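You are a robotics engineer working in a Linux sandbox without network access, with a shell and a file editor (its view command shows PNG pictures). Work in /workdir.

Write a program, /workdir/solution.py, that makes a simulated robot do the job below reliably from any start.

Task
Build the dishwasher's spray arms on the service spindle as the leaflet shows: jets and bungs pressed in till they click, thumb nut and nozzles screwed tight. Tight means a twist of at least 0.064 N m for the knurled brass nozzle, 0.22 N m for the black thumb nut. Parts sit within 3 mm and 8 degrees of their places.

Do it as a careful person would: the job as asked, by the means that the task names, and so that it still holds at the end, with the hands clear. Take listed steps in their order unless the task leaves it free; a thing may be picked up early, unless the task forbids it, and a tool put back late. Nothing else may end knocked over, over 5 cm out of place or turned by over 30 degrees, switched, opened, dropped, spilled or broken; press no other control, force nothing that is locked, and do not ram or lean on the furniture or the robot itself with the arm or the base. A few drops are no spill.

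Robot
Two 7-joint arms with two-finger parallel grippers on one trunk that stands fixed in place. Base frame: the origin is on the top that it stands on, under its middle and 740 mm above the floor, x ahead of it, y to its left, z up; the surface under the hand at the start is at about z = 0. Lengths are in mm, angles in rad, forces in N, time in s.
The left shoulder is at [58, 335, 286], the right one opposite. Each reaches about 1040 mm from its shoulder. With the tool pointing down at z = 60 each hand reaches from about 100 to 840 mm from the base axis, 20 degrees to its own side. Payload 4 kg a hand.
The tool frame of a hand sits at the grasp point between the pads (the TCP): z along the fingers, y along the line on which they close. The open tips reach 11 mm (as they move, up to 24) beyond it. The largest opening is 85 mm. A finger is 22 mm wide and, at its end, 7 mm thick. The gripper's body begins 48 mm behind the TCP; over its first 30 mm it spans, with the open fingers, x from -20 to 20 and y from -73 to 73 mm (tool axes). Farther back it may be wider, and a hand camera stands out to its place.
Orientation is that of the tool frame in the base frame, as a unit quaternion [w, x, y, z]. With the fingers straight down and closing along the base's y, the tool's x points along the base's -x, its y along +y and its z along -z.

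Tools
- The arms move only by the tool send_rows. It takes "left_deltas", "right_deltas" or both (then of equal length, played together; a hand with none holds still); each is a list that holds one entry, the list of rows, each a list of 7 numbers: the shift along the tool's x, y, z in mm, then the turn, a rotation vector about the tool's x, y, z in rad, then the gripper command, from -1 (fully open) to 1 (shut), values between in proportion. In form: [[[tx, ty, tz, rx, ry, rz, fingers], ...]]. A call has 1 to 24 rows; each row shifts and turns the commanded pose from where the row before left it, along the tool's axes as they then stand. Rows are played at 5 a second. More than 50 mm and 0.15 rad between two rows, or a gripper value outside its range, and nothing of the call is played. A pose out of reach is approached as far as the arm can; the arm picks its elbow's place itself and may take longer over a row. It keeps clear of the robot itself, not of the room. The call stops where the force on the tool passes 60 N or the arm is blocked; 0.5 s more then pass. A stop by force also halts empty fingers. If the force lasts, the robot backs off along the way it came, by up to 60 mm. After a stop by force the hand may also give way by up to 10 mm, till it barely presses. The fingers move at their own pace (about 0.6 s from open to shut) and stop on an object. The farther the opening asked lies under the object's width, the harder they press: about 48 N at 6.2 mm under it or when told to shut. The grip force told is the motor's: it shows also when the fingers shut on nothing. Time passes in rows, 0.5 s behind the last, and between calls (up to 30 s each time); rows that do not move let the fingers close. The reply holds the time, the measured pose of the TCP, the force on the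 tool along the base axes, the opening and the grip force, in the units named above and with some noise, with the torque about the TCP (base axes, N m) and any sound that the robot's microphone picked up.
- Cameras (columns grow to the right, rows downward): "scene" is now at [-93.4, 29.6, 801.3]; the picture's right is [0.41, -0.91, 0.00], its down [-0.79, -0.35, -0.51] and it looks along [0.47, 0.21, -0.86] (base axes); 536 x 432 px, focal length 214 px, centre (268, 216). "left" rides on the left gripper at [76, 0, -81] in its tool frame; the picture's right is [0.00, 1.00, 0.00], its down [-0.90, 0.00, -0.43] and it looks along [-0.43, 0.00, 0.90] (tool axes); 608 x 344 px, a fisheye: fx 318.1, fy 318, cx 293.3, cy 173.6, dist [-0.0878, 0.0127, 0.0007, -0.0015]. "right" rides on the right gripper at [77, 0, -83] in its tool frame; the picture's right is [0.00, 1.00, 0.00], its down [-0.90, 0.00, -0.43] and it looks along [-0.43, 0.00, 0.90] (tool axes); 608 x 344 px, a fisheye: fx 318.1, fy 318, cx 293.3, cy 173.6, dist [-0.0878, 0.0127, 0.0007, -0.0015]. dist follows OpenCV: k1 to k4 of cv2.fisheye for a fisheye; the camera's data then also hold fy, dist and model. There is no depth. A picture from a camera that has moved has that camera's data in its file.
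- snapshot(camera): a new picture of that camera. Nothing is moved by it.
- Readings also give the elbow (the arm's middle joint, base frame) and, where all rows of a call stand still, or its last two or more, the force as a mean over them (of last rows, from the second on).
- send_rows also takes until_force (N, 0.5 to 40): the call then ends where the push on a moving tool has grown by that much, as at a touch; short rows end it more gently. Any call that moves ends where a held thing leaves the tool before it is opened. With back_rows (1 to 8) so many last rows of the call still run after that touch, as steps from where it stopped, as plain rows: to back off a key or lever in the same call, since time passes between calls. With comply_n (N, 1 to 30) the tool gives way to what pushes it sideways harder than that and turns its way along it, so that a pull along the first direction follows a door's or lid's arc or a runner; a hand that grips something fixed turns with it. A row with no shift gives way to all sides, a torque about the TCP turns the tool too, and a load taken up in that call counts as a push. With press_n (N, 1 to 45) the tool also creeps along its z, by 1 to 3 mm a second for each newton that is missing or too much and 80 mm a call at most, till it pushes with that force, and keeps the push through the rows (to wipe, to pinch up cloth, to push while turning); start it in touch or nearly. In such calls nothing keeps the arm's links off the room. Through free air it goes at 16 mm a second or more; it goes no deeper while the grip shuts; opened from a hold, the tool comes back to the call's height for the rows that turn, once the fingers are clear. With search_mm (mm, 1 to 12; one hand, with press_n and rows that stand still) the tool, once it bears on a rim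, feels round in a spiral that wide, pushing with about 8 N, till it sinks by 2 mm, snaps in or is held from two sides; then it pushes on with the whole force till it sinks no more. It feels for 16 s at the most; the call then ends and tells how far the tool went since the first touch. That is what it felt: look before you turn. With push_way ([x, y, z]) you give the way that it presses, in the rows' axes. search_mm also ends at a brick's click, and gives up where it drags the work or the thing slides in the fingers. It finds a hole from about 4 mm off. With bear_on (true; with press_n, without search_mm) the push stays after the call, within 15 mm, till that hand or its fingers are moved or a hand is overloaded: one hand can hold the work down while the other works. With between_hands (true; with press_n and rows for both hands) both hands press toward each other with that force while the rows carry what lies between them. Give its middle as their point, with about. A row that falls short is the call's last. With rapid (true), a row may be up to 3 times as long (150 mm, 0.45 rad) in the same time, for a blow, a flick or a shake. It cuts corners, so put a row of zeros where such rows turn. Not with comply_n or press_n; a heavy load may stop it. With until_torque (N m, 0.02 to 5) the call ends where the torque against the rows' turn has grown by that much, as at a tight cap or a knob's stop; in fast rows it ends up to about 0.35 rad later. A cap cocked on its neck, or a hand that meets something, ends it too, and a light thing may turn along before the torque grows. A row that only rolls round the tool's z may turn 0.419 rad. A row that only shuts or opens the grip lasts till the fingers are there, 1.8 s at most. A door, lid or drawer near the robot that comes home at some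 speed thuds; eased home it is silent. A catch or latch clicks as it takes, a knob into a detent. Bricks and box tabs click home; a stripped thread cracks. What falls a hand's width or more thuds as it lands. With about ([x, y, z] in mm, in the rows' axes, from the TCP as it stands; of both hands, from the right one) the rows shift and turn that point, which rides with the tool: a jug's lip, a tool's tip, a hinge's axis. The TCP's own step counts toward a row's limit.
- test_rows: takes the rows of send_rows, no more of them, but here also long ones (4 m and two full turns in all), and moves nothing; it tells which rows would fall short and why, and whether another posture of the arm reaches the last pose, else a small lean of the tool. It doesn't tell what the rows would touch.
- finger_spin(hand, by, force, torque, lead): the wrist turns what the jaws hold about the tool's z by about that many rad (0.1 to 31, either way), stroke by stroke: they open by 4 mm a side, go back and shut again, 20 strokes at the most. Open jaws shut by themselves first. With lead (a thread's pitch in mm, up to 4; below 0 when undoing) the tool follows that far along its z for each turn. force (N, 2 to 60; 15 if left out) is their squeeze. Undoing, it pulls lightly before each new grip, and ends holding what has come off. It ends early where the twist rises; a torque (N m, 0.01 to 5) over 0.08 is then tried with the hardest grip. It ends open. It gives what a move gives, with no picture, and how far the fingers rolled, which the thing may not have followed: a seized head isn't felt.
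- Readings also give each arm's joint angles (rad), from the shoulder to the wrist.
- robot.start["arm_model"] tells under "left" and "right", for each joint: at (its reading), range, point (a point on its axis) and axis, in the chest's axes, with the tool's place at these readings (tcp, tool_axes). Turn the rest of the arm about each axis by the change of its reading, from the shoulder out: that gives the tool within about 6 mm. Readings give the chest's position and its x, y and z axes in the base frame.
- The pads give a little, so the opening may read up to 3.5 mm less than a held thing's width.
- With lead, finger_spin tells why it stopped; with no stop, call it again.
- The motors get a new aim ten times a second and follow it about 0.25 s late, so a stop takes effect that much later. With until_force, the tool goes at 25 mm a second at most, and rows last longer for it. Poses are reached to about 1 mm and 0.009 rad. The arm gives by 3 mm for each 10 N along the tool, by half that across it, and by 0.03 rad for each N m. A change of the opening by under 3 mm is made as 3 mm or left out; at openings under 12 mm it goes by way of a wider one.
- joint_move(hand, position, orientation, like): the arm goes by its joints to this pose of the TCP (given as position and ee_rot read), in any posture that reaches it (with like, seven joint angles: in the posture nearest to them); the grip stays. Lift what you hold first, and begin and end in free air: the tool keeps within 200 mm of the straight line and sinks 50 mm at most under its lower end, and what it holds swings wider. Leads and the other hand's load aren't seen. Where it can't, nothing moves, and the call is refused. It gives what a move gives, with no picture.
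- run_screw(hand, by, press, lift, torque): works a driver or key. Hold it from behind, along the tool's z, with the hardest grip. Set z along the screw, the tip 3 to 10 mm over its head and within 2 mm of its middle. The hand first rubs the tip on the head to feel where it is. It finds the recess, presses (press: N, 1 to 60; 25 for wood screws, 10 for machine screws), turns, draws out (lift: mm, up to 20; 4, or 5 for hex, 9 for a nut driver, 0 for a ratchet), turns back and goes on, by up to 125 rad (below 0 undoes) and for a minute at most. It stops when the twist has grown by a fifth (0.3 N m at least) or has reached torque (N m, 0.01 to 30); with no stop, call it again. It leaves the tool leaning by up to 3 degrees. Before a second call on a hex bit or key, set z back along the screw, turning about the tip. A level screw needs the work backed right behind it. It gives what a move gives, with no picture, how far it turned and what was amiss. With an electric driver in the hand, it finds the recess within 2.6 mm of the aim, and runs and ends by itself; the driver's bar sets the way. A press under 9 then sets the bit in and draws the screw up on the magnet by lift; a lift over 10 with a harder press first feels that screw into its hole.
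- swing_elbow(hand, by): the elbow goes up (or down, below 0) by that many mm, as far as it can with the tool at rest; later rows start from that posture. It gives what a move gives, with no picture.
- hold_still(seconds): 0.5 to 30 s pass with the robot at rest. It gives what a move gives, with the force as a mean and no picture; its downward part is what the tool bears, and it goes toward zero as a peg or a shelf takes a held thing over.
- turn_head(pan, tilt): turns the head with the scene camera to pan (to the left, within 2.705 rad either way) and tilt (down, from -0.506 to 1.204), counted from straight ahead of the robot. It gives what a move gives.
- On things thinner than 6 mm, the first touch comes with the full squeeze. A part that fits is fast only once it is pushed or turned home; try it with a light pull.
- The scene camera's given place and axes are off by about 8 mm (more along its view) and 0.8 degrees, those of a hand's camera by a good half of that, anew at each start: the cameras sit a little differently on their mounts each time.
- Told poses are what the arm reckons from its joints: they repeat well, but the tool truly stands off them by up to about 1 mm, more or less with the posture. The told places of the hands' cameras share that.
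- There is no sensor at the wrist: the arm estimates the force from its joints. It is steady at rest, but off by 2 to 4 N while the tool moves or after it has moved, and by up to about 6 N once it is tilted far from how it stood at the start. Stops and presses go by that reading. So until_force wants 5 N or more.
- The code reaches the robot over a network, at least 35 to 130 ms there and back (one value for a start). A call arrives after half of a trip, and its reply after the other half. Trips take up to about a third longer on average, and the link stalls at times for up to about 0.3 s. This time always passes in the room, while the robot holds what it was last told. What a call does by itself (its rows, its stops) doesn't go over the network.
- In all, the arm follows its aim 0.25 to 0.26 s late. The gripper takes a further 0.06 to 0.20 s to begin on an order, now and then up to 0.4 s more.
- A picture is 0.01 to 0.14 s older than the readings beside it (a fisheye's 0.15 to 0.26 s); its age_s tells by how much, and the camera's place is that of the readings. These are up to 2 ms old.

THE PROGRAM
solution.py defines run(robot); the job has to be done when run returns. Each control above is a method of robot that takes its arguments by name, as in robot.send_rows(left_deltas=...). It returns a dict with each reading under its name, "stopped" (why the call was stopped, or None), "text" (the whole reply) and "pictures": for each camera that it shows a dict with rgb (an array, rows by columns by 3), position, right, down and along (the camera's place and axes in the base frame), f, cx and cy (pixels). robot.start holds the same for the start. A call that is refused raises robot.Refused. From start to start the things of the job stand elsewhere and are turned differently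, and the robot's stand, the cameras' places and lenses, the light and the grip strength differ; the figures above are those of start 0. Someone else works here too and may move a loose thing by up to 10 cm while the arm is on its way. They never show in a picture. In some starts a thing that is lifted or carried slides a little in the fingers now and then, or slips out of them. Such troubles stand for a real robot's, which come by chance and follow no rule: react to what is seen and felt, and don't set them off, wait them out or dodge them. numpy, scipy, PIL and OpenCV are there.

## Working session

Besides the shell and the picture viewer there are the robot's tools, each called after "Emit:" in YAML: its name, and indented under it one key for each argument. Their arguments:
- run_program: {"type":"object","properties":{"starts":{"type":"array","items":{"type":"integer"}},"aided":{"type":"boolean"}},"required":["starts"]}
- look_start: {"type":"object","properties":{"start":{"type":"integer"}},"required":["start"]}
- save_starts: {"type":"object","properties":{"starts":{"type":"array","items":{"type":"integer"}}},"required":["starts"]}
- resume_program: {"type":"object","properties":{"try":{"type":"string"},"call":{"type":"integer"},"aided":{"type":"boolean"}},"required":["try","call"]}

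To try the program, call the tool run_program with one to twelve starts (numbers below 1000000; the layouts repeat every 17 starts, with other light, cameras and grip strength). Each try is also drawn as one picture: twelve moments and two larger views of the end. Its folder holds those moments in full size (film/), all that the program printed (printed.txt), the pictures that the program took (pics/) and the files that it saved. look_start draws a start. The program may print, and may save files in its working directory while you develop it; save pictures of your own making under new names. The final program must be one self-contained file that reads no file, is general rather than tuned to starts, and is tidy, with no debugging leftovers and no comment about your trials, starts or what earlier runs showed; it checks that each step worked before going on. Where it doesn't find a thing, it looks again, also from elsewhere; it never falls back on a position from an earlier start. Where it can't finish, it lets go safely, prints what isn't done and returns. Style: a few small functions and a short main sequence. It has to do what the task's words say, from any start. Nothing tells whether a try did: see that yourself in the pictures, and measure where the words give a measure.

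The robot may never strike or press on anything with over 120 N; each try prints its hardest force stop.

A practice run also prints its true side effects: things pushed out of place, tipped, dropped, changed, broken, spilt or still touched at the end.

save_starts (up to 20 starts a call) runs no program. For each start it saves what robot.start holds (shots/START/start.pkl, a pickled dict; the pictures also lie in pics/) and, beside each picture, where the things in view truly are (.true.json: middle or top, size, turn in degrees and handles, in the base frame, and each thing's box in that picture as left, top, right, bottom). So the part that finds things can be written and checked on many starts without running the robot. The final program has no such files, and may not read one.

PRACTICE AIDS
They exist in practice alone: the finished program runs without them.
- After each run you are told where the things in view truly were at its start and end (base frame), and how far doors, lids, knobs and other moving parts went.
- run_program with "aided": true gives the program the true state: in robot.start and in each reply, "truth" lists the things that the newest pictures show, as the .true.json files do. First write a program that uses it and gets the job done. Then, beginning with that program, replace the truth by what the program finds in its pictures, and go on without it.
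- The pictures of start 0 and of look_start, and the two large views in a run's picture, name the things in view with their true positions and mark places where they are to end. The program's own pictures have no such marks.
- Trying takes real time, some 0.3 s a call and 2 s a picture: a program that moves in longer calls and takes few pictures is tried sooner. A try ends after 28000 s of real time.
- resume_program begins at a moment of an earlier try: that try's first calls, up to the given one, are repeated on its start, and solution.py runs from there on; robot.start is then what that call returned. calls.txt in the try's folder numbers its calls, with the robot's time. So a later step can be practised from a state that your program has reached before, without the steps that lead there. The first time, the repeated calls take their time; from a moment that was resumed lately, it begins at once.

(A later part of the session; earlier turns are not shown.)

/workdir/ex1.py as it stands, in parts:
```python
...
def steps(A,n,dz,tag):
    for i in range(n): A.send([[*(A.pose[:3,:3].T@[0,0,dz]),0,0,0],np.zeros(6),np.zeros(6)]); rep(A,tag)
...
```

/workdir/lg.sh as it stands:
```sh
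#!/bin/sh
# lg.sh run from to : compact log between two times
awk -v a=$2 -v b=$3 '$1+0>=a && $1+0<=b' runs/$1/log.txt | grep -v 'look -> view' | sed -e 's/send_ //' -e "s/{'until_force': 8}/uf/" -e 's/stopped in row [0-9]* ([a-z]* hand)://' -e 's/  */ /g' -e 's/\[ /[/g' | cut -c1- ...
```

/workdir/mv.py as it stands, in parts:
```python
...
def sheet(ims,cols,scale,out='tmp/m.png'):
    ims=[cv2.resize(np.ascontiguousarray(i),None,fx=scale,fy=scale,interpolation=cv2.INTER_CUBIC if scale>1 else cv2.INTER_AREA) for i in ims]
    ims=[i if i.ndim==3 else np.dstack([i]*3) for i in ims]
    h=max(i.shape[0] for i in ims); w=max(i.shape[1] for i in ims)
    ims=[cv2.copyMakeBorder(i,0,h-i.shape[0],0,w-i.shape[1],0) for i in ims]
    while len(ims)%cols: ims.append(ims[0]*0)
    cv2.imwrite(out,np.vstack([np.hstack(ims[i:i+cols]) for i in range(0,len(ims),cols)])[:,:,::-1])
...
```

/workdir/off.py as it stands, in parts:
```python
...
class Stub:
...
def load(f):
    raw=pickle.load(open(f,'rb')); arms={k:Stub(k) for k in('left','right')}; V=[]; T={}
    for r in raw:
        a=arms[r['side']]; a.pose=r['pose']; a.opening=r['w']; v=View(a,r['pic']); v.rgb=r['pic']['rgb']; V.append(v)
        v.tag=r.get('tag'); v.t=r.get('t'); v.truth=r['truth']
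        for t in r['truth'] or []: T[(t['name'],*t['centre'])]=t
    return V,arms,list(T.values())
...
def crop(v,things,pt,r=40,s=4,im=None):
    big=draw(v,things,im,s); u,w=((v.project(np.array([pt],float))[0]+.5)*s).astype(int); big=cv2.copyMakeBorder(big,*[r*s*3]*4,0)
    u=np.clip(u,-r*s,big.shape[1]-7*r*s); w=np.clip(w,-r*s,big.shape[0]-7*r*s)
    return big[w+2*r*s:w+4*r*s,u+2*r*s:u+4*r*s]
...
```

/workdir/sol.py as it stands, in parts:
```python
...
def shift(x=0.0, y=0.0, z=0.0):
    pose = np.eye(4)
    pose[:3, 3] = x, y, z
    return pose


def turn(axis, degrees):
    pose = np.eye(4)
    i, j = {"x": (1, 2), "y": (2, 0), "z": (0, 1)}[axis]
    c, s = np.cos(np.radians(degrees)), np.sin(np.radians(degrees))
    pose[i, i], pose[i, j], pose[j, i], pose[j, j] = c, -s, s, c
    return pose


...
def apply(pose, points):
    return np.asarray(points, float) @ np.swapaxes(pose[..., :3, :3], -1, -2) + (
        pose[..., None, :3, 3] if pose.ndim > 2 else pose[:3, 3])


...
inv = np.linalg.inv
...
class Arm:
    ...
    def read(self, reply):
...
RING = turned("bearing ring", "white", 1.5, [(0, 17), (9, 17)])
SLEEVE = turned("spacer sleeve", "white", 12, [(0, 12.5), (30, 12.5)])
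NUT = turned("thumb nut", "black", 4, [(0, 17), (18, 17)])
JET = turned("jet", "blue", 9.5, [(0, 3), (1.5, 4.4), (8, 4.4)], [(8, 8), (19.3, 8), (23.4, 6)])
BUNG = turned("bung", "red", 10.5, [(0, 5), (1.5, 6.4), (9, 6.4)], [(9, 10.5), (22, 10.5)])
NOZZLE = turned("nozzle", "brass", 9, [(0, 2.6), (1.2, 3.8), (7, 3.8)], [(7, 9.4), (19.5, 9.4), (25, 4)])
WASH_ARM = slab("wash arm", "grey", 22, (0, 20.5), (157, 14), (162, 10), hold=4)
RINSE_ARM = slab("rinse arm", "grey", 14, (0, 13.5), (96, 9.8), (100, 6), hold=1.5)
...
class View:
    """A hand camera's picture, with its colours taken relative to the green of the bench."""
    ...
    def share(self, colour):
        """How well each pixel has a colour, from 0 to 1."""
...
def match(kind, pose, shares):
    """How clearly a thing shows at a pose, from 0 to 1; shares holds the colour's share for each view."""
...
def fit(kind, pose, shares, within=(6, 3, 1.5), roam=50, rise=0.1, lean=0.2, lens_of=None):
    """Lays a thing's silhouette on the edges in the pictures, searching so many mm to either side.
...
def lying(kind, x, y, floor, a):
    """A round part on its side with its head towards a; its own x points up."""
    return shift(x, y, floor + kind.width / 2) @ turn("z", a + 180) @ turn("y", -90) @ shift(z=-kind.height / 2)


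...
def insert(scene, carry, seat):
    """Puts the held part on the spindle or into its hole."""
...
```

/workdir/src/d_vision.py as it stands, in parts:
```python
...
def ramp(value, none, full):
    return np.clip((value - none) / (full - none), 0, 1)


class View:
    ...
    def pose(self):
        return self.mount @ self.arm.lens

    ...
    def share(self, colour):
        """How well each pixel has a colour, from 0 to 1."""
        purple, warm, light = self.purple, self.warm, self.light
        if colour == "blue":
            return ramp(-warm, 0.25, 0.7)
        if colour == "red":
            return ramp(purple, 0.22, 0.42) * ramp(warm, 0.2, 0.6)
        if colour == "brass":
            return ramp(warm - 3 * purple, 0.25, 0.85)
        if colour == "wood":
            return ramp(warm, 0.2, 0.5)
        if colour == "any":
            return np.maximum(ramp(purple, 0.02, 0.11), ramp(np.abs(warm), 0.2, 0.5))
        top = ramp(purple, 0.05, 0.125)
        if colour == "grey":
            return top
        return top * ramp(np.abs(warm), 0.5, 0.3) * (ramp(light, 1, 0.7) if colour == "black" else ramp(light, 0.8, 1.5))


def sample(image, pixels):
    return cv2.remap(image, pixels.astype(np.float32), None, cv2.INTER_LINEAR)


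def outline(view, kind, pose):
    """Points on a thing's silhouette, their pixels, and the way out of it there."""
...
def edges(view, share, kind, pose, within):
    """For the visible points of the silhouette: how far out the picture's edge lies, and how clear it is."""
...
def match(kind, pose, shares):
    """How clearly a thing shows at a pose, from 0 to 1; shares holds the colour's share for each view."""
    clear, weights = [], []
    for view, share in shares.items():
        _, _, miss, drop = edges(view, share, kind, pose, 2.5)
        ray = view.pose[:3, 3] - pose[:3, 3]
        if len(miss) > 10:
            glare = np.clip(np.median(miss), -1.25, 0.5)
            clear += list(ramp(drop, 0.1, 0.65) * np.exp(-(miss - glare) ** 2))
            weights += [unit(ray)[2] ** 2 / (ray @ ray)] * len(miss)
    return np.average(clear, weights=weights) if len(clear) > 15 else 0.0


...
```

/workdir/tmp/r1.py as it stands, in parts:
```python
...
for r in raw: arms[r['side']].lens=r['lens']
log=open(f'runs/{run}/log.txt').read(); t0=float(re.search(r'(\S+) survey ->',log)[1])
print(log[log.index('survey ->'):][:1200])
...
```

```bash
cd /workdir && cat > st.py <<'E'
import sys,re,numpy as np,glob
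np.set_printoptions(precision=1,suppress=True,linewidth=200)
for run in sorted(glob.glob('runs/%s_*'%sys.argv[1])):
    L=open(run+'/log.txt').read().split('\n'); out=[]; kind=''
    cl=[]
    for i,l in enumerate(L):
        m=re.search(r'(plan_building|plan_moving) -> (\D+) \[',l)
        if m: kind=m[2].split()[-1][:4]+('*' if 'moving' in m[1] else '')
        m=re.search(r'in hand.*err \[(.*?)\] tilt (\d+) yaw (\S+)',l)
        if m:
            e=np.array(m[1].split(),float); t=int(m[2]); t=min(t,abs(t-90))
            if np.linalg.norm(e)>2.5 or t>3: out.append('%s@%s %s t%d'%(kind,l.split()[0],e,t))
        m=re.search(r'close_look.*TRUE err \[(.*?)\]',l)
        if m: cl.append(np.linalg.norm(np.array(m[1].split(),float)[:2]))
        if 'slipped' in l: out.append('DROP %s@%s'%(kind,l.split()[0]))
    print(run[5:],'close err',np.percentile(cl or [0],[50,90,100]),'searches',sum('search_mm' in l for l in L),'|',' ; '.join(out))
E
python3 st.py 025; ./lg.sh 025_start17 800 835 | grep -vE 'joint';  ./lg.sh 025_start20 855 930 | grep -E 'SETB|close|seek|plan'
```

```text
025_start17 close err [1.1 1.8 2.2] searches 4 | jet@438.9 [ 0.7  0.1 -2.8] t2
025_start18 close err [ 0.6 11.1 79. ] searches 8 | arm@292.1 [-0.  16.6  0.3] t0 ; arm@374.2 [-1.8 16.6 -2.7] t7 ; arm@399.7 [0.5 3.2 0.9] t0 ; DROP jet@504.8 ; nozz@1253.8 [-0.4 -0.9  1. ] t4
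025_start20 close err [0.7 1.2 1.6] searches 4 | arm@172.8 [ 0.3 -2.5  2.4] t2 ; DROP jet@306.6 ; jet*@500.3 [-3.2  8.9 -0.3] t5 ; DROP jet*@608.4 ; nozz*@1352.2 [ 2.5 -2.5  0. ] t0
025_start23 close err [1.  1.8 1.8] searches 8 | arm@271.4 [-0.   5.3  3.8] t4 ; arm@369.2 [ 5.4 -2.3 -3. ] t7 ; arm@896.7 [2.8 0.3 0.5] t1
 800.0 #383 l uf [415.6 320.3 114.3] F [-2.8 2.3 3.9] w 25.9 
 801.5 #384 l [415.5 320.4 114.3] F [-1.6 2.4 -1.4] w 40.8 
 802.5 #385 l [415.6 320.4 123.8] F [-1.8 1.6 -1.7] w 40.8 
 803.7 #386 l [415.3 320.2 175.8] F [-1.1 2. -3. ] w 40.8 
 803.7 fit_part ('thumb nut', 0, 0)
 803.7 plan_building -> thumb nut [183.6 153.6 9. ] tilt 0 hd 126.2 by left tilt 18/18 grip 0.4 cost 1.2/0.5 spare 14/14 to [391. 323.5 141.4] (2.1s)
 803.7 take [185.8 150.7 29.4]
 810.1 #388 l [185.7 151. 74.5] F [-2.7 2.5 -1.7] w 47.5 
 810.1 !! SETBACK the thumb nut is no longer there
 811.5 #390 l [186.3 151.1 86.6] F [-1.2 2.5 -0.4] w 47.5 
 813.0 #391 l [186.1 151.3 175.3] F [-2.4 -0.5 -2.4] w 47.5 
 813.0 seek ('thumb nut', array([183.6, 153.6, 9. ]))
 816.7 #393 l [226.8 157.6 188.1] F [-1.9 0.4 -1.5] w 85.3 
 823.0 #396 l [164.6 113.1 199.6] F [-0.8 0.6 -0.9] w 85.3 
 823.0 seek -> thumb nut [182.3 153.1 9. ] tilt 0 hd -134.5 TRUE err [0.3 0.1 -0. ] tilt 0 yaw -86 (0.3s)
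 823.0 fit_part ('thumb nut', 0, 0)
 823.0 plan_building -> thumb nut [182.3 153.1 9. ] tilt 0 hd -134.5 by left tilt 18/18 grip 0.4 cost 1.0/0.6 spare 14/14 to [388.5 316.7 141.4] (1.9s)
 823.0 take [184.5 150.1 29.4]
 830.6 #399 l [185. 151.1 74.3] F [-2.9 3.5 -1.9] w 48.3 
 830.6 !! SETBACK the thumb nut is no longer there
 832.1 #401 l [184.9 151. 87.2] F [-1.1 -0.1 -1.3] w 48.3 
 833.5 #402 l [185.3 150.6 176. ] F [-1.7 1.1 -1.3] w 48.3 
 833.5 seek ('thumb nut', array([182.3, 153.1, 9. ]))
 863.8 !! SETBACK the thumb nut is no longer there
 866.8 seek ('thumb nut', array([207.9, -288.8, 9. ]))
 890.9 seek -> thumb nut [206.9 -288.7 9. ] tilt 0 hd 68.5 TRUE err [0.9 1.3 -0. ] tilt 0 yaw 156 (0.4s)
 890.9 plan_building -> thumb nut [206.9 -288.7 9. ] tilt 0 hd 68.5 by left tilt 0/0 grip 0.0 cost 0.7/0.5 spare 14/14 to [389.8 69.9 139.1] (2.7s)
 909.4 !! SETBACK the thumb nut is no longer there
 912.5 seek ('thumb nut', array([206.9, -288.7, 9. ]))
```

```bash
cd /workdir && ./lg.sh 025_start18 475 525 200| grep -vE ' #[0-9]+ [lr] \[.*w (30|85).. $'; echo; ./lg.sh 025_start20 280 325 200 | grep -vE ' #[0-9]+ [lr] \[.*w (30|85).. $'; echo; ./lg.sh 025_start20 478 535 200 | grep -vE ' #[0-9]+ [lr] \[.*w (30|85).. $'; echo;  ./lg.sh 025_start20 585 640 200 | grep -vE ' #[0-9]+ [lr] \[.*w (30|85).. $'
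```

```text
 484.0 #200 joint r [308.6 224.4 178.7] F [0.7 -0.3 -1.2] w 0.0 
 485.6 close_look -> jet [302.3 233.5 8. ] tilt 90 hd 122.5 moved [0.1 -1.1 -0. ] TRUE err [0.3 -0.5 0. ] tilt 90 yaw 123 (0.2s)
 489.2 #204 r uf [309.1 223. 26.2] F [0.7 -2.1 -0.9] w 30.0 
 490.2 #205 r [309.3 223.8 27.3] F [0.9 -2.4 0.5] w 15.8 
 491.1 #206 r [309.3 222.9 38.6] F [1. -0.5 -0.9] w 15.8 
 492.9 #207 r [308. 222.9 178.3] F [0.2 0. -3.3] w 15.8 
 492.9 insert ('jet', 0, -45, array([404.4, 112.8, 75.5]))
 494.3 #208 joint r [310.7 222.1 258.5] F [-0.1 0.3 -2.5] w 15.8 
 501.2 #209 joint r [325. 162.8 200. ] F [0.3 -0.7 -2.8] w 15.8 
 504.8 #210 joint r [344.7 146.4 206.5] F [-0.6 0.9 -2.3] w 0.0 heard: thud | stopped (right hand): the held thing left the tool; the commanded pose is now the measured one
 504.8 !! SETBACK the jet slipped
 504.8 seek ('jet', array([332.4, 146.2, 187.8]))
 506.6 #211 joint r [309.9 184.4 211.5] F [0.4 -0.7 -0.4] w 0.0 
 507.9 #212 r [310.8 183.7 211.9] F [0.5 -0.4 -0.2] w 84.8 
 515.0 #214 joint r [375.4 146.7 188. ] F [0.6 0.9 -1.1] w 84.8 
 515.7 #215 r [375.4 146.8 188.2] F [0.6 0.9 -1.1] w 84.8 
 522.2 #217 joint r [433.7 211.7 199.9] F [0.6 -0.8 0.7] w 84.8 
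 522.9 #218 r [433.7 211.7 200.1] F [0.6 -0.8 0.6] w 84.8 

 280.7 #139 l [388.7 25.2 109.3] F [0.4 0.9 0.8] w 0.0 
 282.3 #140 l uf [389.8 24.5 99.1] F [1.8 0.7 1.4] w 0.0 FORCE
 283.5 #141 l uf [390.3 24.6 99.1] F [0.2 0.4 1.2] w 0.0 FORCE
 285.7 #142 l {'press_n': 25} [390.2 24.2 97.7] F [-4. 4.3 25.4] w 0.0 heard: snap
 286.7 #143 l [390.3 24.6 98. ] F [0.4 -0.4 0.1] w 0.0 
 287.9 #144 l [389.8 24.4 167.6] F [0.3 -0.2 -0.2] w 0.0 
 288.9 #145 l [389.7 24.3 179.5] F [0.6 -1.3 -1.9] w 0.0 
 289.7 #146 l [389.7 24.2 178.5] F [0.2 -0.7 -0.7] w 0.0 
 289.7 fit_part ('jet', 0, 80)
 289.7 plan_building -> jet [473.5 303.7 8. ] tilt 90 hd -59.2 by left tilt 16/74 grip 0.0 cost 0.4/0.7 spare 14/14 to [399.7 166.8 77.7] (1.3s)
 289.7 take [466.3 315.8 27.6]
 294.0 #147 joint l [466.1 316. 178.4] F [2.1 -0.4 -1.8] w 0.0 
 295.6 close_look -> jet [474.2 302.8 8. ] tilt 90 hd -59.5 moved [0.7 -0.9 -0. ] TRUE err [0.2 -0.2 -0. ] tilt 90 yaw -59 (0.2s)
 299.1 #151 l uf [467.2 314. 27.5] F [2.8 -0.5 -0.3] w 30.0 
 300.1 #152 l [466.9 314.8 27.2] F [2.9 0.1 -0.5] w 16.1 
 301.1 #153 l [467. 313.9 39.8] F [1.3 2.2 -4.2] w 16.1 
 302.9 #154 l [466.7 314.3 178.9] F [2.8 -0.6 -3.4] w 16.1 
 302.9 insert ('jet', 0, 80, array([399.7, 166.8, 77.7]))
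 306.6 #155 joint l [446.4 278.7 181.5] F [1.7 0. -1.2] w 0.0 heard: thud | stopped (left hand): the held thing left the tool; the commanded pose is now the measured one
 306.6 !! SETBACK the jet slipped
 306.6 seek ('jet', array([447.1, 263.7, 162.7]))
 308.7 #156 joint l [474.7 297.1 187.6] F [0.1 -0.9 -1.5] w 0.0 
 310.2 #157 l [474.8 297.1 188.6] F [1.4 -0.9 -1.7] w 84.8 
 315.6 #159 joint l [461.9 222.8 188.6] F [2.3 2.4 -0.4] w 84.8 
 316.4 #160 l [461.7 223.1 188.6] F [2.3 2.4 -0.6] w 84.8 
 321.8 #162 joint l [477.5 303.7 188.4] F [1.8 1.1 -0.8] w 84.8 
 322.6 #163 l [477.5 303.6 188.3] F [1.7 1.1 -0.7] w 84.8 

 484.4 #242 joint l [511. 150.3 179. ] F [1.4 -0.5 -2. ] w 0.0 
 486.0 #243 l [511.1 150.6 70.1] F [-0.3 0.9 -0.9] w 36.8 
 486.0 close_look -> jet [515.5 150.9 8. ] tilt 90 hd 133.4 moved [0.4 0. -0. ] TRUE err [0.5 0.9 0. ] tilt 90 yaw -138 (0.2s)
 487.6 #245 l [511.4 149.4 54.9] F [1. 0.2 -0.1] w 36.8 
 489.8 #246 l uf [511.2 150.1 25.4] F [1.4 0.5 -1.3] w 36.8 
 490.9 #247 l [511. 150.1 25.1] F [1.5 0.4 -1.4] w 15.6 
 491.9 #248 l [510.8 150.3 37.1] F [2.1 0.2 -2.3] w 15.6 
 493.7 #249 l [510.6 151.1 180. ] F [0.6 0.5 -2.9] w 15.6 
 493.7 put_down [482.1 426.1 25.2]
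 495.8 #250 joint l [517.7 294.7 256.2] F [1.5 1. -2.6] w 15.6 
 498.4 #251 joint l [482. 426.2 178.4] F [0.8 0.6 -1.1] w 15.6 
 500.3 #252 l [482.8 426.2 44. ] F [0.8 0.7 -0.7] w 15.6 
 500.3 in hand before descent TRUE err [-3.2 8.9 -0.3] tilt 85 yaw 15
 502.3 #254 l uf [482.1 426.1 25.2] F [-1.6 1.9 3.1] w 15.6 
 503.5 #255 l [482.4 426.1 23.9] F [-0.4 1.5 0.5] w 37.2 
 504.5 #256 l [481.7 425.8 36.1] F [-0.6 2.2 -3.7] w 37.2 
 506.3 #257 l [480.8 426. 178.1] F [0.2 -0.2 -3.7] w 37.2 
 506.3 plan_building -> jet [480. 429.9 8. ] tilt 90 hd -120.0 by left tilt 21/69 grip 0.0 cost 0.4/0.4 spare 14/14 to [399.8 200. 79.4] (1.6s)
 506.3 take [487.9 443.5 27.8]
 514.6 #258 joint l [487.4 443.8 177.6] F [1.3 0.4 -0.8] w 37.2 
 516.2 !! SETBACK the jet is no longer there
 519.2 seek ('jet', array([480. , 429.9, 8. ]))
 520.6 #263 joint l [492.7 471.4 188.7] F [1.1 2.3 -3.6] w 30.0 
 527.5 #266 joint l [509.6 398. 188.4] F [0.4 2.2 -2.6] w 85.2 
 528.3 seek -> jet [483.5 421.3 8. ] tilt 90 hd -75.5 TRUE err [0.5 0.3 0. ] tilt 90 yaw 15 (0.4s)
 528.3 fit_part ('jet', 0, 113)
 528.3 plan_building -> jet [483.5 421.3 8. ] tilt 90 hd -75.5 by left tilt 21/69 grip 0.0 cost 0.4/0.5 spare 14/14 to [399.8 200. 79.4] (1.7s)
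 528.3 take [479.6 436.5 27.8]

 591.0 #296 joint l [441.4 -10.2 178.6] F [2.8 1.5 -1.7] w 0.0 
 592.4 close_look -> jet [439.9 -10.5 16. ] tilt 90 hd -68.5 moved [0.7 0.8 -0. ] TRUE err [-0.1 0.5 0. ] tilt 90 yaw -158 (0.1s)
 596.1 #300 l uf [441.5 -8.5 34.5] F [3. 1. -1.5] w 30.8 
 597.3 #301 l [441.7 -8.9 35. ] F [3.3 1.4 -1.7] w 22.8 
 598.5 #302 l [441.6 -9. 47. ] F [1.2 1.5 -4. ] w 22.8 
 600.3 #303 l [441.4 -8.6 178.7] F [2. 1.5 -0.3] w 22.8 
 600.3 put_down [267.7 -50.1 26.8]
 608.4 #304 joint l [302.6 -47.1 177.3] F [-0.4 0.4 -1.7] w 0.0 heard: thud | stopped (left hand): the held thing left the tool; the commanded pose is now the measured one
 608.4 !! SETBACK the jet slipped
 608.4 seek ('jet', array([304.5, -48.3, 158.5]))
 611.1 #305 joint l [348.1 -46.2 211.7] F [0.7 -0.2 -2.2] w 0.0 
 619.6 #308 joint l [284.9 -87. 188.5] F [1.5 1. -0.9] w 85.2 
 620.4 seek -> jet [291.6 -29.1 8. ] tilt 90 hd 83.5 TRUE err [-0.4 -0.1 0. ] tilt 90 yaw -6 (0.4s)
 620.4 fit_part ('jet', 0, -113)
 620.4 plan_building -> jet [291.6 -29.1 8. ] tilt 90 hd 83.5 by left tilt 21/69 grip 0.0 cost 0.1/0.8 spare 14/14 to [372.6 -53. 79.4] (1.3s)
 620.4 take [289.9 -44.7 27.8]
 624.0 #311 joint l [289.3 -44.7 177. ] F [0.3 0. 0. ] w 85.2 
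 625.6 #312 l [290.3 -45. 73.6] F [-1.4 2.1 -0.1] w 29.5 
 625.6 close_look -> jet [291.7 -29. 8. ] tilt 90 hd 84.9 moved [0. 0. -0.] TRUE err [-0.3 -0. 0. ] tilt 90 yaw -6 (0.2s)
 627.2 #314 l [290.3 -45. 57.2] F [-0.4 2. 0.8] w 29.5 
 629.4 #315 l uf [289.9 -44.6 27.8] F [0.5 2.6 1.9] w 29.5 
 630.5 #316 l [289.9 -44.6 27.9] F [0.4 2.5 1.9] w 15.6 
 631.5 #317 l [290.2 -44.9 40. ] F [1. 3. -1.4] w 15.6 
 633.3 #318 l [290.1 -44.7 177.2] F [-1. -0.2 -0.1] w 15.6 
 633.3 insert ('jet', 0, -113, array([372.6, -53. , 79.4]))
 633.3 #319 joint_move REFUSED it found no way there; nothing moved
 638.6 #320 joint l [336.7 -4.3 156.9] F [-3. 1.3 -0.9] w 15.6 
```

```bash
cd /workdir && cat > vw.py <<'E'
# vw.py run t0 t1 [kind]: views between two times
import sys; from off import *
def views(run,t0,t1):
    raw=pickle.load(open(f'runs/{run}/views.pkl','rb')); L={r['side']:r['lens'] for r in raw}; out=[]
    arms={k:Stub(k) for k in L}
    for r in raw:
        if t0<=r['time']<=t1:
            a=arms[r['side']]; a.lens=L[r['side']]; a.pose=r['pose']; a.opening=r['w']; v=View(a,r['pic']); v.rgb=r['pic']['rgb']; v.truth=r['truth']; v.tool=r['pose']; v.t=r['time']; out.append(v)
    return out
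if __name__=='__main__':
    ims=[]; a=sys.argv[1:]
    for i in range(0,len(a),3): ims+=[v.rgb for v in views(a[i],float(a[i+1]),float(a[i+2]))]
    sheet(ims,min(len(ims),3),1 if len(ims)<3 else .8)
E
cat > tmp/n1.py <<'E'
import sys; sys.path.insert(0,'/workdir')
from vw import *
ims=[]
for run,t,c in(('025_start17',810.1,(182,153)),('025_start20',863.8,(206,-290)),('025_start20',909.4,(206,-290)),('024_start21',766,(156,-91))):
    v=views(run,t-.1,t+.1)[0]; p=shift(*c); sh={v:v.share('black')}; q=fit(NUT,p,sh,(6,4,2,1.5)); print(match(NUT,p,sh),match(NUT,q,sh),q[:3,3])
    pt=apply(p,NUT.middle); ims+=[crop(v,[(NUT,p)],pt,60,2),crop(v,[(NUT,q)],pt,60,2,np.dstack([np.uint8(sh[v]*255*v.seen+60*(1-v.seen))]*3))]
sheet(ims,4,1)
E
python3 tmp/n1.py
```

```text
0.24942107849600867 0.22986334680000772 [181.95 152.75  -0.01]
0.382269769341216 0.4076931176171386 [ 206.66 -290.2    -0.  ]
0.39258306907733864 0.38620710651420415 [ 206.02 -290.44   -0.01]
0.2182761262137749 0.7239538886507215 [157.27 -92.51  -0.01]
```

View /workdir/tmp/m.png

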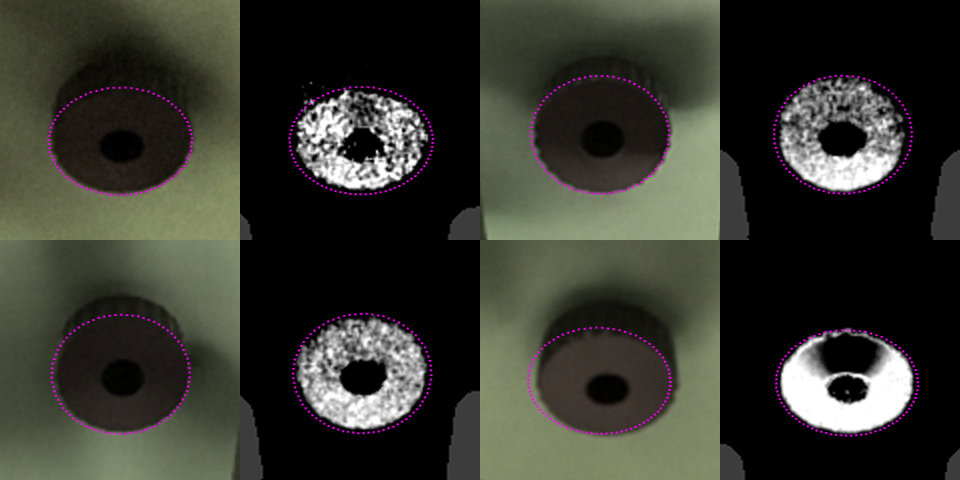

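```bash
cd /workdir && for r in 025_start17 025_start18 025_start20 025_start23; do python3 - $r <<'E'
import sys,re,numpy as np
L=open('runs/%s/log.txt'%sys.argv[1]).read().split('\n'); out=[]
for i,l in enumerate(L):
    m=re.search(r"insert \('(.*?)', (\S+), (\S+), array\(\[(.*?)\]",l)
    if m:
        z=float(m[4].split(',')[2]); s=m[1].split()[-1][:4]
        pl=[x for x in L[:i] if 'plan_building' in x][-1]; s+=' t'+re.search(r'tilt \d+/(\d+)',pl)[1]
        for x in L[i+1:]:
            if 'fit_part' in x or 'press_home' in x or 'screw_t' in x or 'SETB' in x: break
            e=re.search(r'in hand.*err \[(.*?)\]',x)
            if e: s+=' ez%s'%e[1].split()[2]
            p=re.search(r'(until_force|search_mm).*?\[(.*?)\] F \[(.*?)\]',x)
            if p: s+=' %s%.1f%s'%('S' if 'search' in p[1] else '',float(p[2].split()[2])-z,'!' if 'FORCE' in x else '+' if 'sank' in x else '')
        if s[:3] in('jet','bun','noz','nut'): out.append(s)
print(' | '.join(out))
E
done
```

```text
jet t69 ez-0.9 -0.1 | jet t69 ez-1. -0.7 | jet t74 ez-0.2 -0.3 | jet t69 ez-2.8 -1.3 | jet t74 ez0.2 7.1! 0.3 | jet t69 ez1.6 8.2! 8.2! S1.4+ 1.2 | bung t0 ez-0.3 0.8 -0.4 S-2.4 -2.4 | bung t45 ez0.4 1.4 0.2 S-1.4 -1.4
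jet t69 ez-0.2 0.5 0.4 | jet t80 | jet t80 ez-0.5 -1.2 | jet t69 ez-0.3 -0.8 | jet t69 ez-0.7 -0.8 | jet t69 ez0.2 0.7 0.6 | jet t69 ez-0.8 -0.9 | bung t0 ez0.1 1.0! 0.9! S-1.4 -1.4 | bung t45 ez-0.3 2.8! 2.8! S-2.5 -2.5! | nut t0 ez0.5 0.4 | nozz t74 ez1. 4.6! 4.5! S0.3+ 0.3 | nozz t74 ez-1.3 -0.8
jet t69 ez-1. -0.6 | jet t69 ez1.1 0.8 0.6 | jet t74 | jet t80 ez-0.5 -0.8 | jet t69 ez-1. 0.4 0.1 | jet t69 ez-0.6 -0.3 | jet t69 ez0.2 -0.3 | bung t18 ez1.1 2.1! 1.7! S0.7+ 0.7 | bung t18 ez0.2 0.9 0.1 S-2.1 -2.1 | nut t0 ez-0. -0.3 | nozz t69 ez-0.6 -0.4 | nozz t74 ez1. 1.3! 1.3! S1.2+ 1.1
jet t69 ez-0.3 -0.6 | jet t69 ez-1.3 -1.1 | jet t80 ez-0.2 -0.1 | jet t69 ez-0.1 -0.3 | jet t80 ez-0.6 -1.0 | jet t80 ez-2. -1.4 | bung t0 ez0.4 1.1 0.4 S-1.2+ -1.2 | bung t0 ez-0.6 1.1! 1.1! S0.2+ 0.2 | nut t0 ez-0.2 6.8! 0.0! 0.1 | nozz t69 ez-0. 0.0 | nozz t69 ez-2.4 -1.3
```

```bash
cd /workdir && cat > tmp/h1.py <<'E'
import sys; sys.path.insert(0,'/workdir')
from vw import *
ims=[]
for run,ts in(('025_start23',None),('025_start20',[500.3,172.8])):
    L=open(f'runs/{run}/log.txt').read().split('\n'); seen=set(); last=''
    for l in L:
        if 'plan_building' in l or 'plan_moving' in l: last=l
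        if 'in hand' in l:
            t=float(l.split()[0]); key=(re.search(r'-> (\D+) \[',last)[1],re.search(r'tilt \d+/(\d+)',last)[1][0])
            if (ts and t in ts) or (not ts and key not in seen and 'building' in last):
                seen.add(key); v=views(run,t-.05,t+.05)[0]; im=v.rgb[110:344,150:440].copy(); cv2.putText(im,'%s %s'%key,(5,15),0,.5,(255,255,0)); ims.append(im)
sheet(ims,5,1)
E
python3 tmp/h1.py
```

```text
(no output)
```

View /workdir/tmp/m.png

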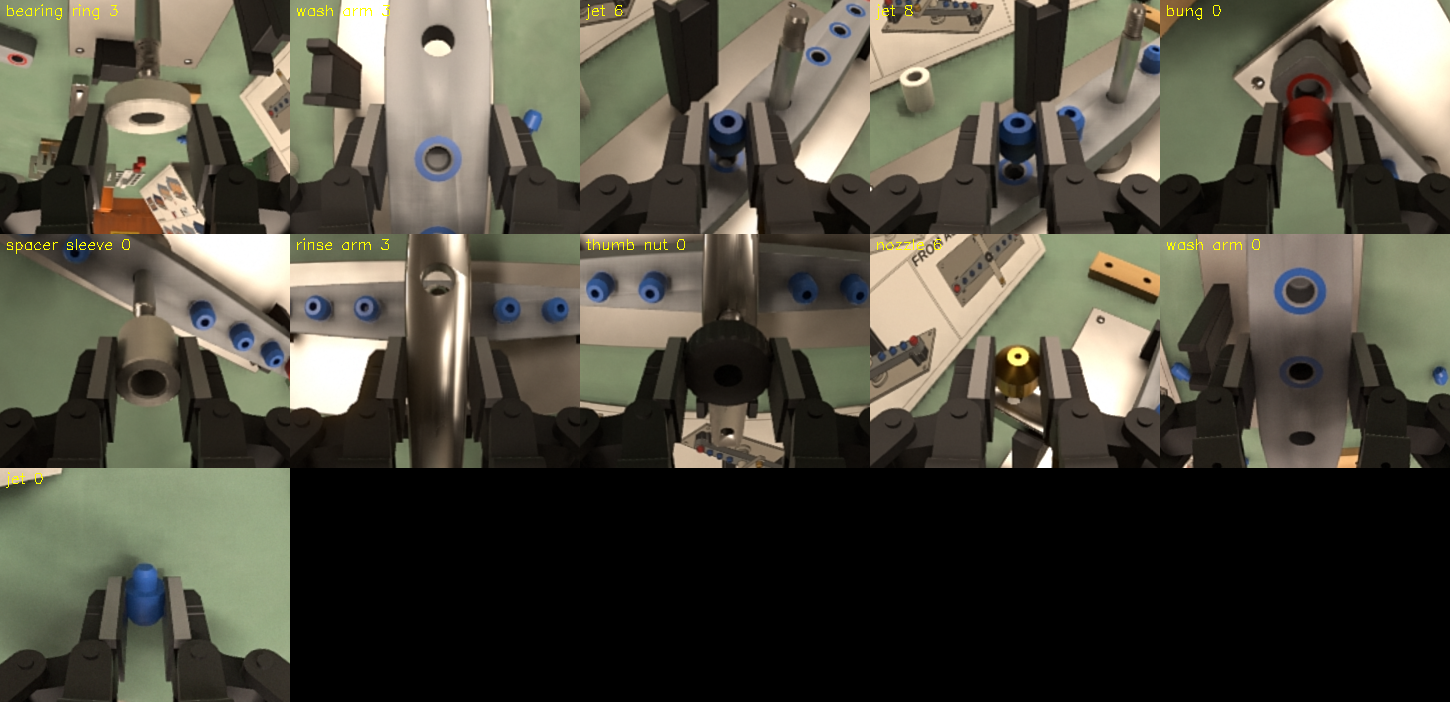

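```bash
cd /workdir && python3 - <<'E'
def sub(f,a,b):
    s=open(f).read(); assert s.count(a)==1,(f,a); open(f,'w').write(s.replace(a,b))
sub('src/d_vision.py','''        _, _, miss, drop = edges(view, share, kind, pose, 2.5)
        ray = view.pose[:3, 3] - pose[:3, 3]
        if len(miss) > 10:
            glare = np.clip(np.median(miss), -1.25, 0.5)
            clear += list(ramp(drop, 0.1, 0.65) * np.exp(-(miss - glare) ** 2))
''','''        ray = view.pose[:3, 3] - pose[:3, 3]
        zoom = max(0.75 * view.focal[0] / np.linalg.norm(ray), 1)
        _, _, miss, drop = edges(view, share, kind, pose, round(5 * zoom) / 2)
        if len(miss) > 10:
            glare = np.clip(np.median(miss) / zoom, -1.25, 0.5)
            clear += list(ramp(drop, 0.1, 0.65) * np.exp(-(miss / zoom - glare) ** 2))
''')
sub('src/d_vision.py','''        top = ramp(purple, 0.05, 0.125)
        if colour == "grey":
            return top
        return top * ramp(np.abs(warm), 0.5, 0.3) * (ramp(light, 1, 0.7) if colour == "black" else ramp(light, 0.8, 1.5))
''','''        plain = ramp(np.abs(warm), 0.5, 0.3)
        if colour == "black":
            return ramp(cv2.blur(purple, (3, 3)), 0.025, 0.09) * plain * ramp(light, 1, 0.7)
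        return ramp(purple, 0.05, 0.125) * (plain * ramp(light, 0.8, 1.5) if colour == "white" else 1)
''')
E
cat > tmp/c1.py <<'E'
import sys; sys.path.insert(0,'/workdir')
from vw import *
from collections import defaultdict
K={k.name:k for k in(WASH_ARM,RINSE_ARM,JET,BUNG,NOZZLE,RING,SLEEVE,NUT)}; R=defaultdict(list); N=defaultdict(list); H=defaultdict(list)
def clear(view,kind,tool,pose,s,share):
    points,pixels,ways=outline(view,kind,shift(*tool[:3,0]*s)@pose)
    between=np.abs(apply(inv(tool),points)[:,1])<kind.width/4
    inner,outer=(sample(share,(pixels+ways*k)[None])[0] for k in(-4,4))
    return np.mean((inner-outer)[between])
for run in sorted(glob.glob('runs/02[45]_*')):
    L=open(run+'/log.txt').read().split('\n'); V=views(run[5:],0,9999); last=''
    for i,l in enumerate(L):
        m=re.search(r'(plan_building|plan_moving) -> (\D+) \[(.*?)\] tilt (\d+) hd (\S+)',l)
        if m: last=m
        if 'look -> view' in l and last and 'close' not in l:
            v=V[int(l.split()[4])]; k=K[last[2]]; c=np.array(last[3].split(),float); hd=float(last[5])
            if 'close_look' in L[i+1] or 'no longer' in L[i+1]:
                p=lying(k,c[0],c[1],c[2]-k.width/2,hd) if int(last[4])>45 else shift(c[0],c[1],c[2]-k.height/2)@turn('z',hd)
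                t=min((np.linalg.norm(np.array(t['centre'])-c) for t in v.truth if k.name in t['name']),default=99)
                sh={v:v.share(k.colour)}; q=fit(k,p,sh,(6,4,2,1.5),roam=50 if k.round else .05)
                (R if t<5 else N)[k.name].append(round(match(k,q,sh),2))
                if t<5:
                    for d in ((14,0),(0,-20)) if k.round else ((30,0),(0,3),(60,0)):
                        q=fit(k,shift(*d)@p if k.round else p@shift(*d),sh,(6,4,2,1.5),roam=50 if k.round else .05)
                        if np.linalg.norm(q[:3,3]-p[:3,3])>2.5: N[k.name].append(round(match(k,q,sh),2))
            if 'in hand' in L[i+1] and k in(JET,BUNG,NOZZLE) and 'building' in last[1]:
                m=re.search(r'err \[(.*?)\] tilt (\d+)',L[i+1])
                if int(m[2])>20: continue
                t=min((t for t in v.truth if k.name in t['name']),key=lambda t:np.linalg.norm(np.array(t['centre'])-v.tool[:3,3]))
                p=shift(*(np.array(t['centre'])+np.array(m[1].split(),float)-k.middle)); sh=v.share(k.colour)
                S=np.arange(-12,12.1,.5); sc=np.array([clear(v,k,v.tool,p,s,sh) for s in S]); b=S[sc.argmax()]
                H[k.name].append('%+.1f/%.2f/%.2f'%(b,sc.max(),sc[np.abs(S-b)>4].max()))
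for n in K: print(n,'pos',np.sort(R[n])[:8],'neg',np.sort(N[n])[-8:])
for n in H: print(n,' '.join(H[n]))
E
python3 tmp/c1.py
```

```text
wash arm pos [0.06 0.54 0.55 0.65 0.87 0.89 0.98] neg [0.33 0.38 0.41 0.43 0.57 0.62 0.66 0.69]
rinse arm pos [0.05 0.3  0.44 0.78 0.82] neg [0.16 0.2  0.27 0.27 0.3  0.3  0.4  0.42]
jet pos [0.1  0.18 0.22 0.46 0.46 0.47 0.47 0.48] neg [0.87 0.89 0.89 0.9  0.9  0.9  0.9  0.91]
bung pos [0.53 0.65 0.82 0.83 0.86 0.88 0.89 0.91] neg [0.05 0.06 0.09 0.16 0.33 0.36 0.94 0.95]
nozzle pos [0.41 0.46 0.47 0.49 0.51 0.84 0.86 0.9 ] neg [0.37 0.43 0.43 0.44 0.46 0.93 0.94 0.97]
bearing ring pos [0.81 0.85 0.86 0.96 0.96 0.98 0.98 0.99] neg [0.01 0.02 0.02 0.02 0.02 0.03 0.04 0.1 ]
spacer sleeve pos [0.76 0.8  0.82 0.84 0.98] neg [0.02 0.02 0.02 0.02 0.02 0.03 0.03 0.03]
thumb nut pos [0.65 0.67 0.69 0.73 0.73 0.73 0.75 0.76] neg [0.04 0.05 0.05 0.05 0.05 0.05 0.06 0.07]
jet +5.5/0.47/0.44 -1.0/0.98/0.05 +4.5/0.47/0.30 +1.5/0.92/0.02 -3.5/0.54/0.48 +0.0/0.63/0.38 -2.0/0.94/0.08 +0.0/0.65/0.39 -1.0/0.88/0.03 -0.5/0.76/0.46 -1.0/0.86/0.04 +6.5/0.47/0.44 +0.5/0.99/0.24 +8.0/0.61/0.12 +0.5/0.65/0.45 -4.0/0.55/0.48 +1.5/0.88/0.44 +0.5/0.96/0.47 +1.0/0.82/0.19 -4.0/0.60/0.39 -1.5/0.92/0.44 -12.0/0.46/0.46 -0.5/0.98/0.44 -0.5/0.50/0.45 -1.0/0.99/0.41 -2.0/0.58/0.48 -2.0/0.99/0.47 +5.0/0.47/0.41 -1.0/0.98/0.46 -2.5/0.57/0.53 -2.5/0.95/0.11 -2.0/0.65/0.44 -2.0/0.97/0.10 -2.0/0.68/0.48 -0.5/0.87/0.13
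bung +1.5/1.00/0.01 -2.0/0.97/0.11 +1.0/0.64/0.63 -1.0/1.00/0.42 +0.5/1.00/0.46 -1.5/1.00/0.20 +2.5/0.88/0.07 +0.5/0.95/0.54 +1.0/0.93/0.45 +0.5/0.86/0.46
nozzle -2.5/0.95/0.09 -2.5/0.96/0.06 -1.0/1.00/0.01 -4.0/1.00/0.01 -1.0/0.97/0.06 -2.0/1.00/0.07 -2.0/0.65/0.38 -3.0/0.97/0.12 -1.0/0.99/0.07
```

```bash
cd /workdir && sed -i 's/c\[2\]-k.width\/2,hd)/c[2]-k.width\/2,hd+180)/' tmp/c1.py && python3 - <<'E'
s=open('/workdir/tmp/c1.py').read()
s=s.replace("                H[k.name].append(","                if abs(b)>3.4: IM.append(np.vstack([crop(v,[(k,p)],apply(p,k.middle),50,2),crop(v,[(k,p)],apply(p,k.middle),50,2,np.dstack([np.uint8(sh*255)]*3))]))\n                H[k.name].append(")
s=s.replace("def clear(","IM=[];IM2=[]\ndef clear(")
s=s.replace("                if t<5:\n","                if t<5 and match(k,q,sh)<.5: IM2.append(np.vstack([crop(v,[(k,q)],apply(p,k.middle),100,1),crop(v,[(k,q)],apply(p,k.middle),100,1,np.dstack([np.uint8(sh[v]*255*v.seen+60*(1-v.seen))]*3))])); print(run,l[:8],k.name,match(k,q,sh))\n                if t<5:\n")
s+="sheet(IM[:8]+IM2[:8],8,1)\n"
open('/workdir/tmp/c1.py','w').write(s)
E
python3 tmp/c1.py | head -22
```

```text
runs/025_start18   993.3  rinse arm 0.4447888783795016
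runs/025_start20   162.1  wash arm 0.06163482835350239
runs/025_start20   821.0  rinse arm 0.30034892765598015
runs/025_start23   872.8  rinse arm 0.0493346556609297
wash arm pos [0.06 0.54 0.55 0.65 0.87 0.89 0.98] neg [0.33 0.38 0.41 0.43 0.57 0.62 0.66 0.69]
rinse arm pos [0.05 0.3  0.44 0.78 0.82] neg [0.16 0.2  0.27 0.27 0.3  0.3  0.4  0.42]
jet pos [0.5  0.53 0.56 0.57 0.79 0.82 0.85 0.86] neg [0.93 0.94 0.94 0.95 0.96 0.97 0.97 0.98]
bung pos [0.82 0.83 0.86 0.86 0.88 0.88 0.89 0.91] neg [0.09 0.16 0.25 0.38 0.44 0.85 0.94 0.95]
nozzle pos [0.52 0.67 0.7  0.77 0.87 0.89 0.9  0.9 ] neg [0.16 0.2  0.22 0.27 0.41 0.57 0.91 0.94]
bearing ring pos [0.81 0.85 0.86 0.96 0.96 0.98 0.98 0.99] neg [0.01 0.02 0.02 0.02 0.02 0.03 0.04 0.1 ]
spacer sleeve pos [0.76 0.8  0.82 0.84 0.98] neg [0.02 0.02 0.02 0.02 0.02 0.03 0.03 0.03]
thumb nut pos [0.65 0.67 0.69 0.73 0.73 0.73 0.75 0.76] neg [0.04 0.05 0.05 0.05 0.05 0.05 0.06 0.07]
jet +5.5/0.47/0.44 -1.0/0.98/0.05 +4.5/0.47/0.30 +1.5/0.92/0.02 -3.5/0.54/0.48 +0.0/0.63/0.38 -2.0/0.94/0.08 +0.0/0.65/0.39 -1.0/0.88/0.03 -0.5/0.76/0.46 -1.0/0.86/0.04 +6.5/0.47/0.44 +0.5/0.99/0.24 +8.0/0.61/0.12 +0.5/0.65/0.45 -4.0/0.55/0.48 +1.5/0.88/0.44 +0.5/0.96/0.47 +1.0/0.82/0.19 -4.0/0.60/0.39 -1.5/0.92/0.44 -12.0/0.46/0.46 -0.5/0.98/0.44 -0.5/0.50/0.45 -1.0/0.99/0.41 -2.0/0.58/0.48 -2.0/0.99/0.47 +5.0/0.47/0.41 -1.0/0.98/0.46 -2.5/0.57/0.53 -2.5/0.95/0.11 -2.0/0.65/0.44 -2.0/0.97/0.10 -2.0/0.68/0.48 -0.5/0.87/0.13
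bung +1.5/1.00/0.01 -2.0/0.97/0.11 +1.0/0.64/0.63 -1.0/1.00/0.42 +0.5/1.00/0.46 -1.5/1.00/0.20 +2.5/0.88/0.07 +0.5/0.95/0.54 +1.0/0.93/0.45 +0.5/0.86/0.46
nozzle -2.5/0.95/0.09 -2.5/0.96/0.06 -1.0/1.00/0.01 -4.0/1.00/0.01 -1.0/0.97/0.06 -2.0/1.00/0.07 -2.0/0.65/0.38 -3.0/0.97/0.12 -1.0/0.99/0.07
```

View /workdir/tmp/m.png

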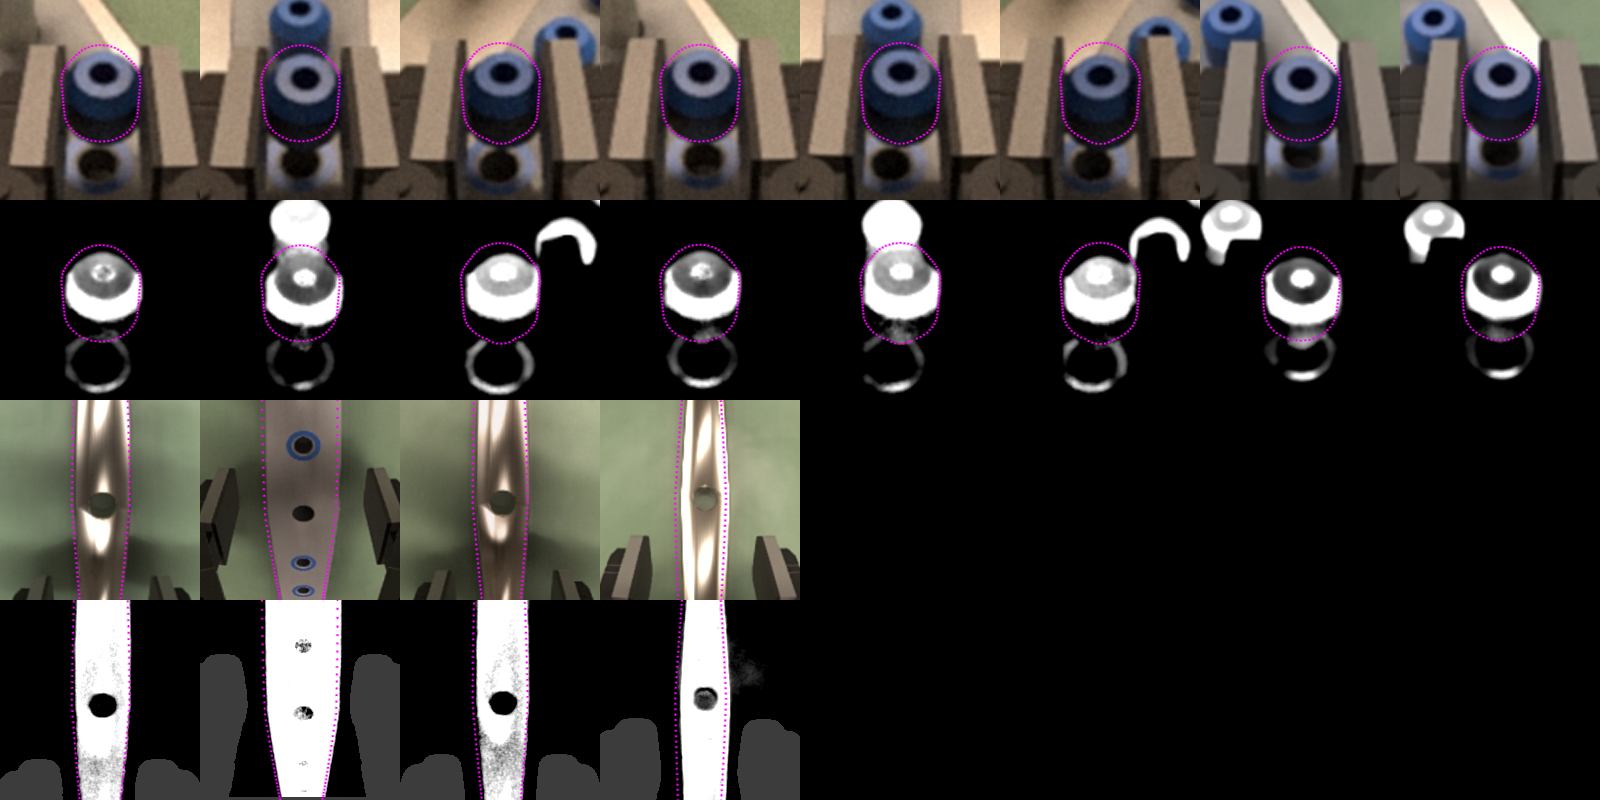

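```bash
cd /workdir && cat > tmp/c2.py <<'E'
import sys; sys.path.insert(0,'/workdir')
from vw import *
K={k.name:k for k in(JET,BUNG,NOZZLE)}; D=[]
for run in sorted(glob.glob('runs/02[5-9]_*')):
    L=open(run+'/log.txt').read().split('\n'); V=None; last=''
    for i,l in enumerate(L):
        m=re.search(r'(plan_building|plan_moving) -> (\D+) \[',l)
        if m: last=m
        if 'look -> view' in l and 'in hand' in L[i+1] and last[2] in K and 'building' in last[1]:
            V=V or views(run[5:],0,9999); v=V[int(l.split()[4])]; k=K[last[2]]; m=re.search(r'err \[(.*?)\] tilt (\d+)',L[i+1])
            if int(m[2])>20: continue
            t=min((t for t in v.truth if k.name in t['name']),key=lambda t:np.linalg.norm(np.array(t['centre'])-v.tool[:3,3]))
            D.append((v,k,shift(*(np.array(t['centre'])+np.array(m[1].split(),float)-k.middle))))
S=np.arange(-22,23)
for name,steps,f in(('14',np.arange(-14,15,2.),lambda v,k:v.share(k.colour)),('20/10',np.arange(-20,11,2.),lambda v,k:v.share(k.colour)),('20/10 soft',np.arange(-20,11,2.),lambda v,k:ramp(v.share(k.colour),0,.3)),('14 soft',np.arange(-14,15,2.),lambda v,k:ramp(v.share(k.colour),0,.3))):
    SC=[]
    for v,k,p in D:
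        sh=f(v,k); sc=[]
        for s in S:
            points,pixels,ways=outline(v,k,shift(*v.tool[:3,0]*s)@p); b=np.abs(apply(inv(v.tool),points)[:,1])<k.width/4
            sc.append(np.mean(-np.sign(steps)*sample(sh,pixels[b,None]+ways[b,None]*steps[:,None])))
        SC.append(sc)
    SC=np.array(SC); print(name,'best',S[SC.argmax(1)])
    for mg in(.05,.1):
        print('   ',mg,[(o,int(sum(sc[(abs(S-o)<=12)].max()>sc[abs(S-o)<=3].max()+mg for sc in SC))) for o in(-9,-7,-5,0,5,7,9)],len(SC))
E
python3 tmp/c2.py
```

```text
14 best [ 0  0  8  1 -3  1  0 -1  0  1 -2  0 -1  0  0 -2 -4 -1  1 -1 -1 -2  2 -1  3  1 -2 -3 -1 -2 -3 -2 -2 -1  1  0 -2 -1]
    0.05 [(-9, 36), (-7, 32), (-5, 14), (0, 1), (5, 22), (7, 31), (9, 33)] 38
    0.1 [(-9, 35), (-7, 20), (-5, 6), (0, 1), (5, 11), (7, 25), (9, 28)] 38
20/10 best [ 1  0  8  1 -2  1  1 -1  0  1 -2  0  0  0  0 -1 -4 -2  2 -1 -1 -2  0 -1  3  1 -2 -4  0 -2 -2 -2 -2 -1  1  0 -3 -1]
    0.05 [(-9, 37), (-7, 30), (-5, 16), (0, 1), (5, 24), (7, 34), (9, 35)] 38
    0.1 [(-9, 34), (-7, 25), (-5, 7), (0, 1), (5, 14), (7, 27), (9, 33)] 38
20/10 soft best [-1  0  9  0 -3  1  1 -1  0  1 -2  0 -1  0  0 -1 -4 -1  1 -1 -1 -2  0 -1  3  1 -2 -3 -1 -2 -2 -2 -2  0  1  0 -2 -1]
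    0.05 [(-9, 38), (-7, 32), (-5, 15), (0, 1), (5, 29), (7, 36), (9, 37)] 38
    0.1 [(-9, 34), (-7, 24), (-5, 9), (0, 0), (5, 17), (7, 33), (9, 35)] 38
14 soft best [-1  0  9  1 -3  1  1 -1  0  1 -2  0 -1  0  0 -2 -4 -1  1 -1 -3 -2 -2 -1  3  1 -2 -1 -1 -2 -1 -2 -2  0  1  0 -2 -1]
    0.05 [(-9, 38), (-7, 34), (-5, 14), (0, 1), (5, 28), (7, 37), (9, 37)] 38
    0.1 [(-9, 37), (-7, 24), (-5, 8), (0, 1), (5, 16), (7, 33), (9, 34)] 38
```

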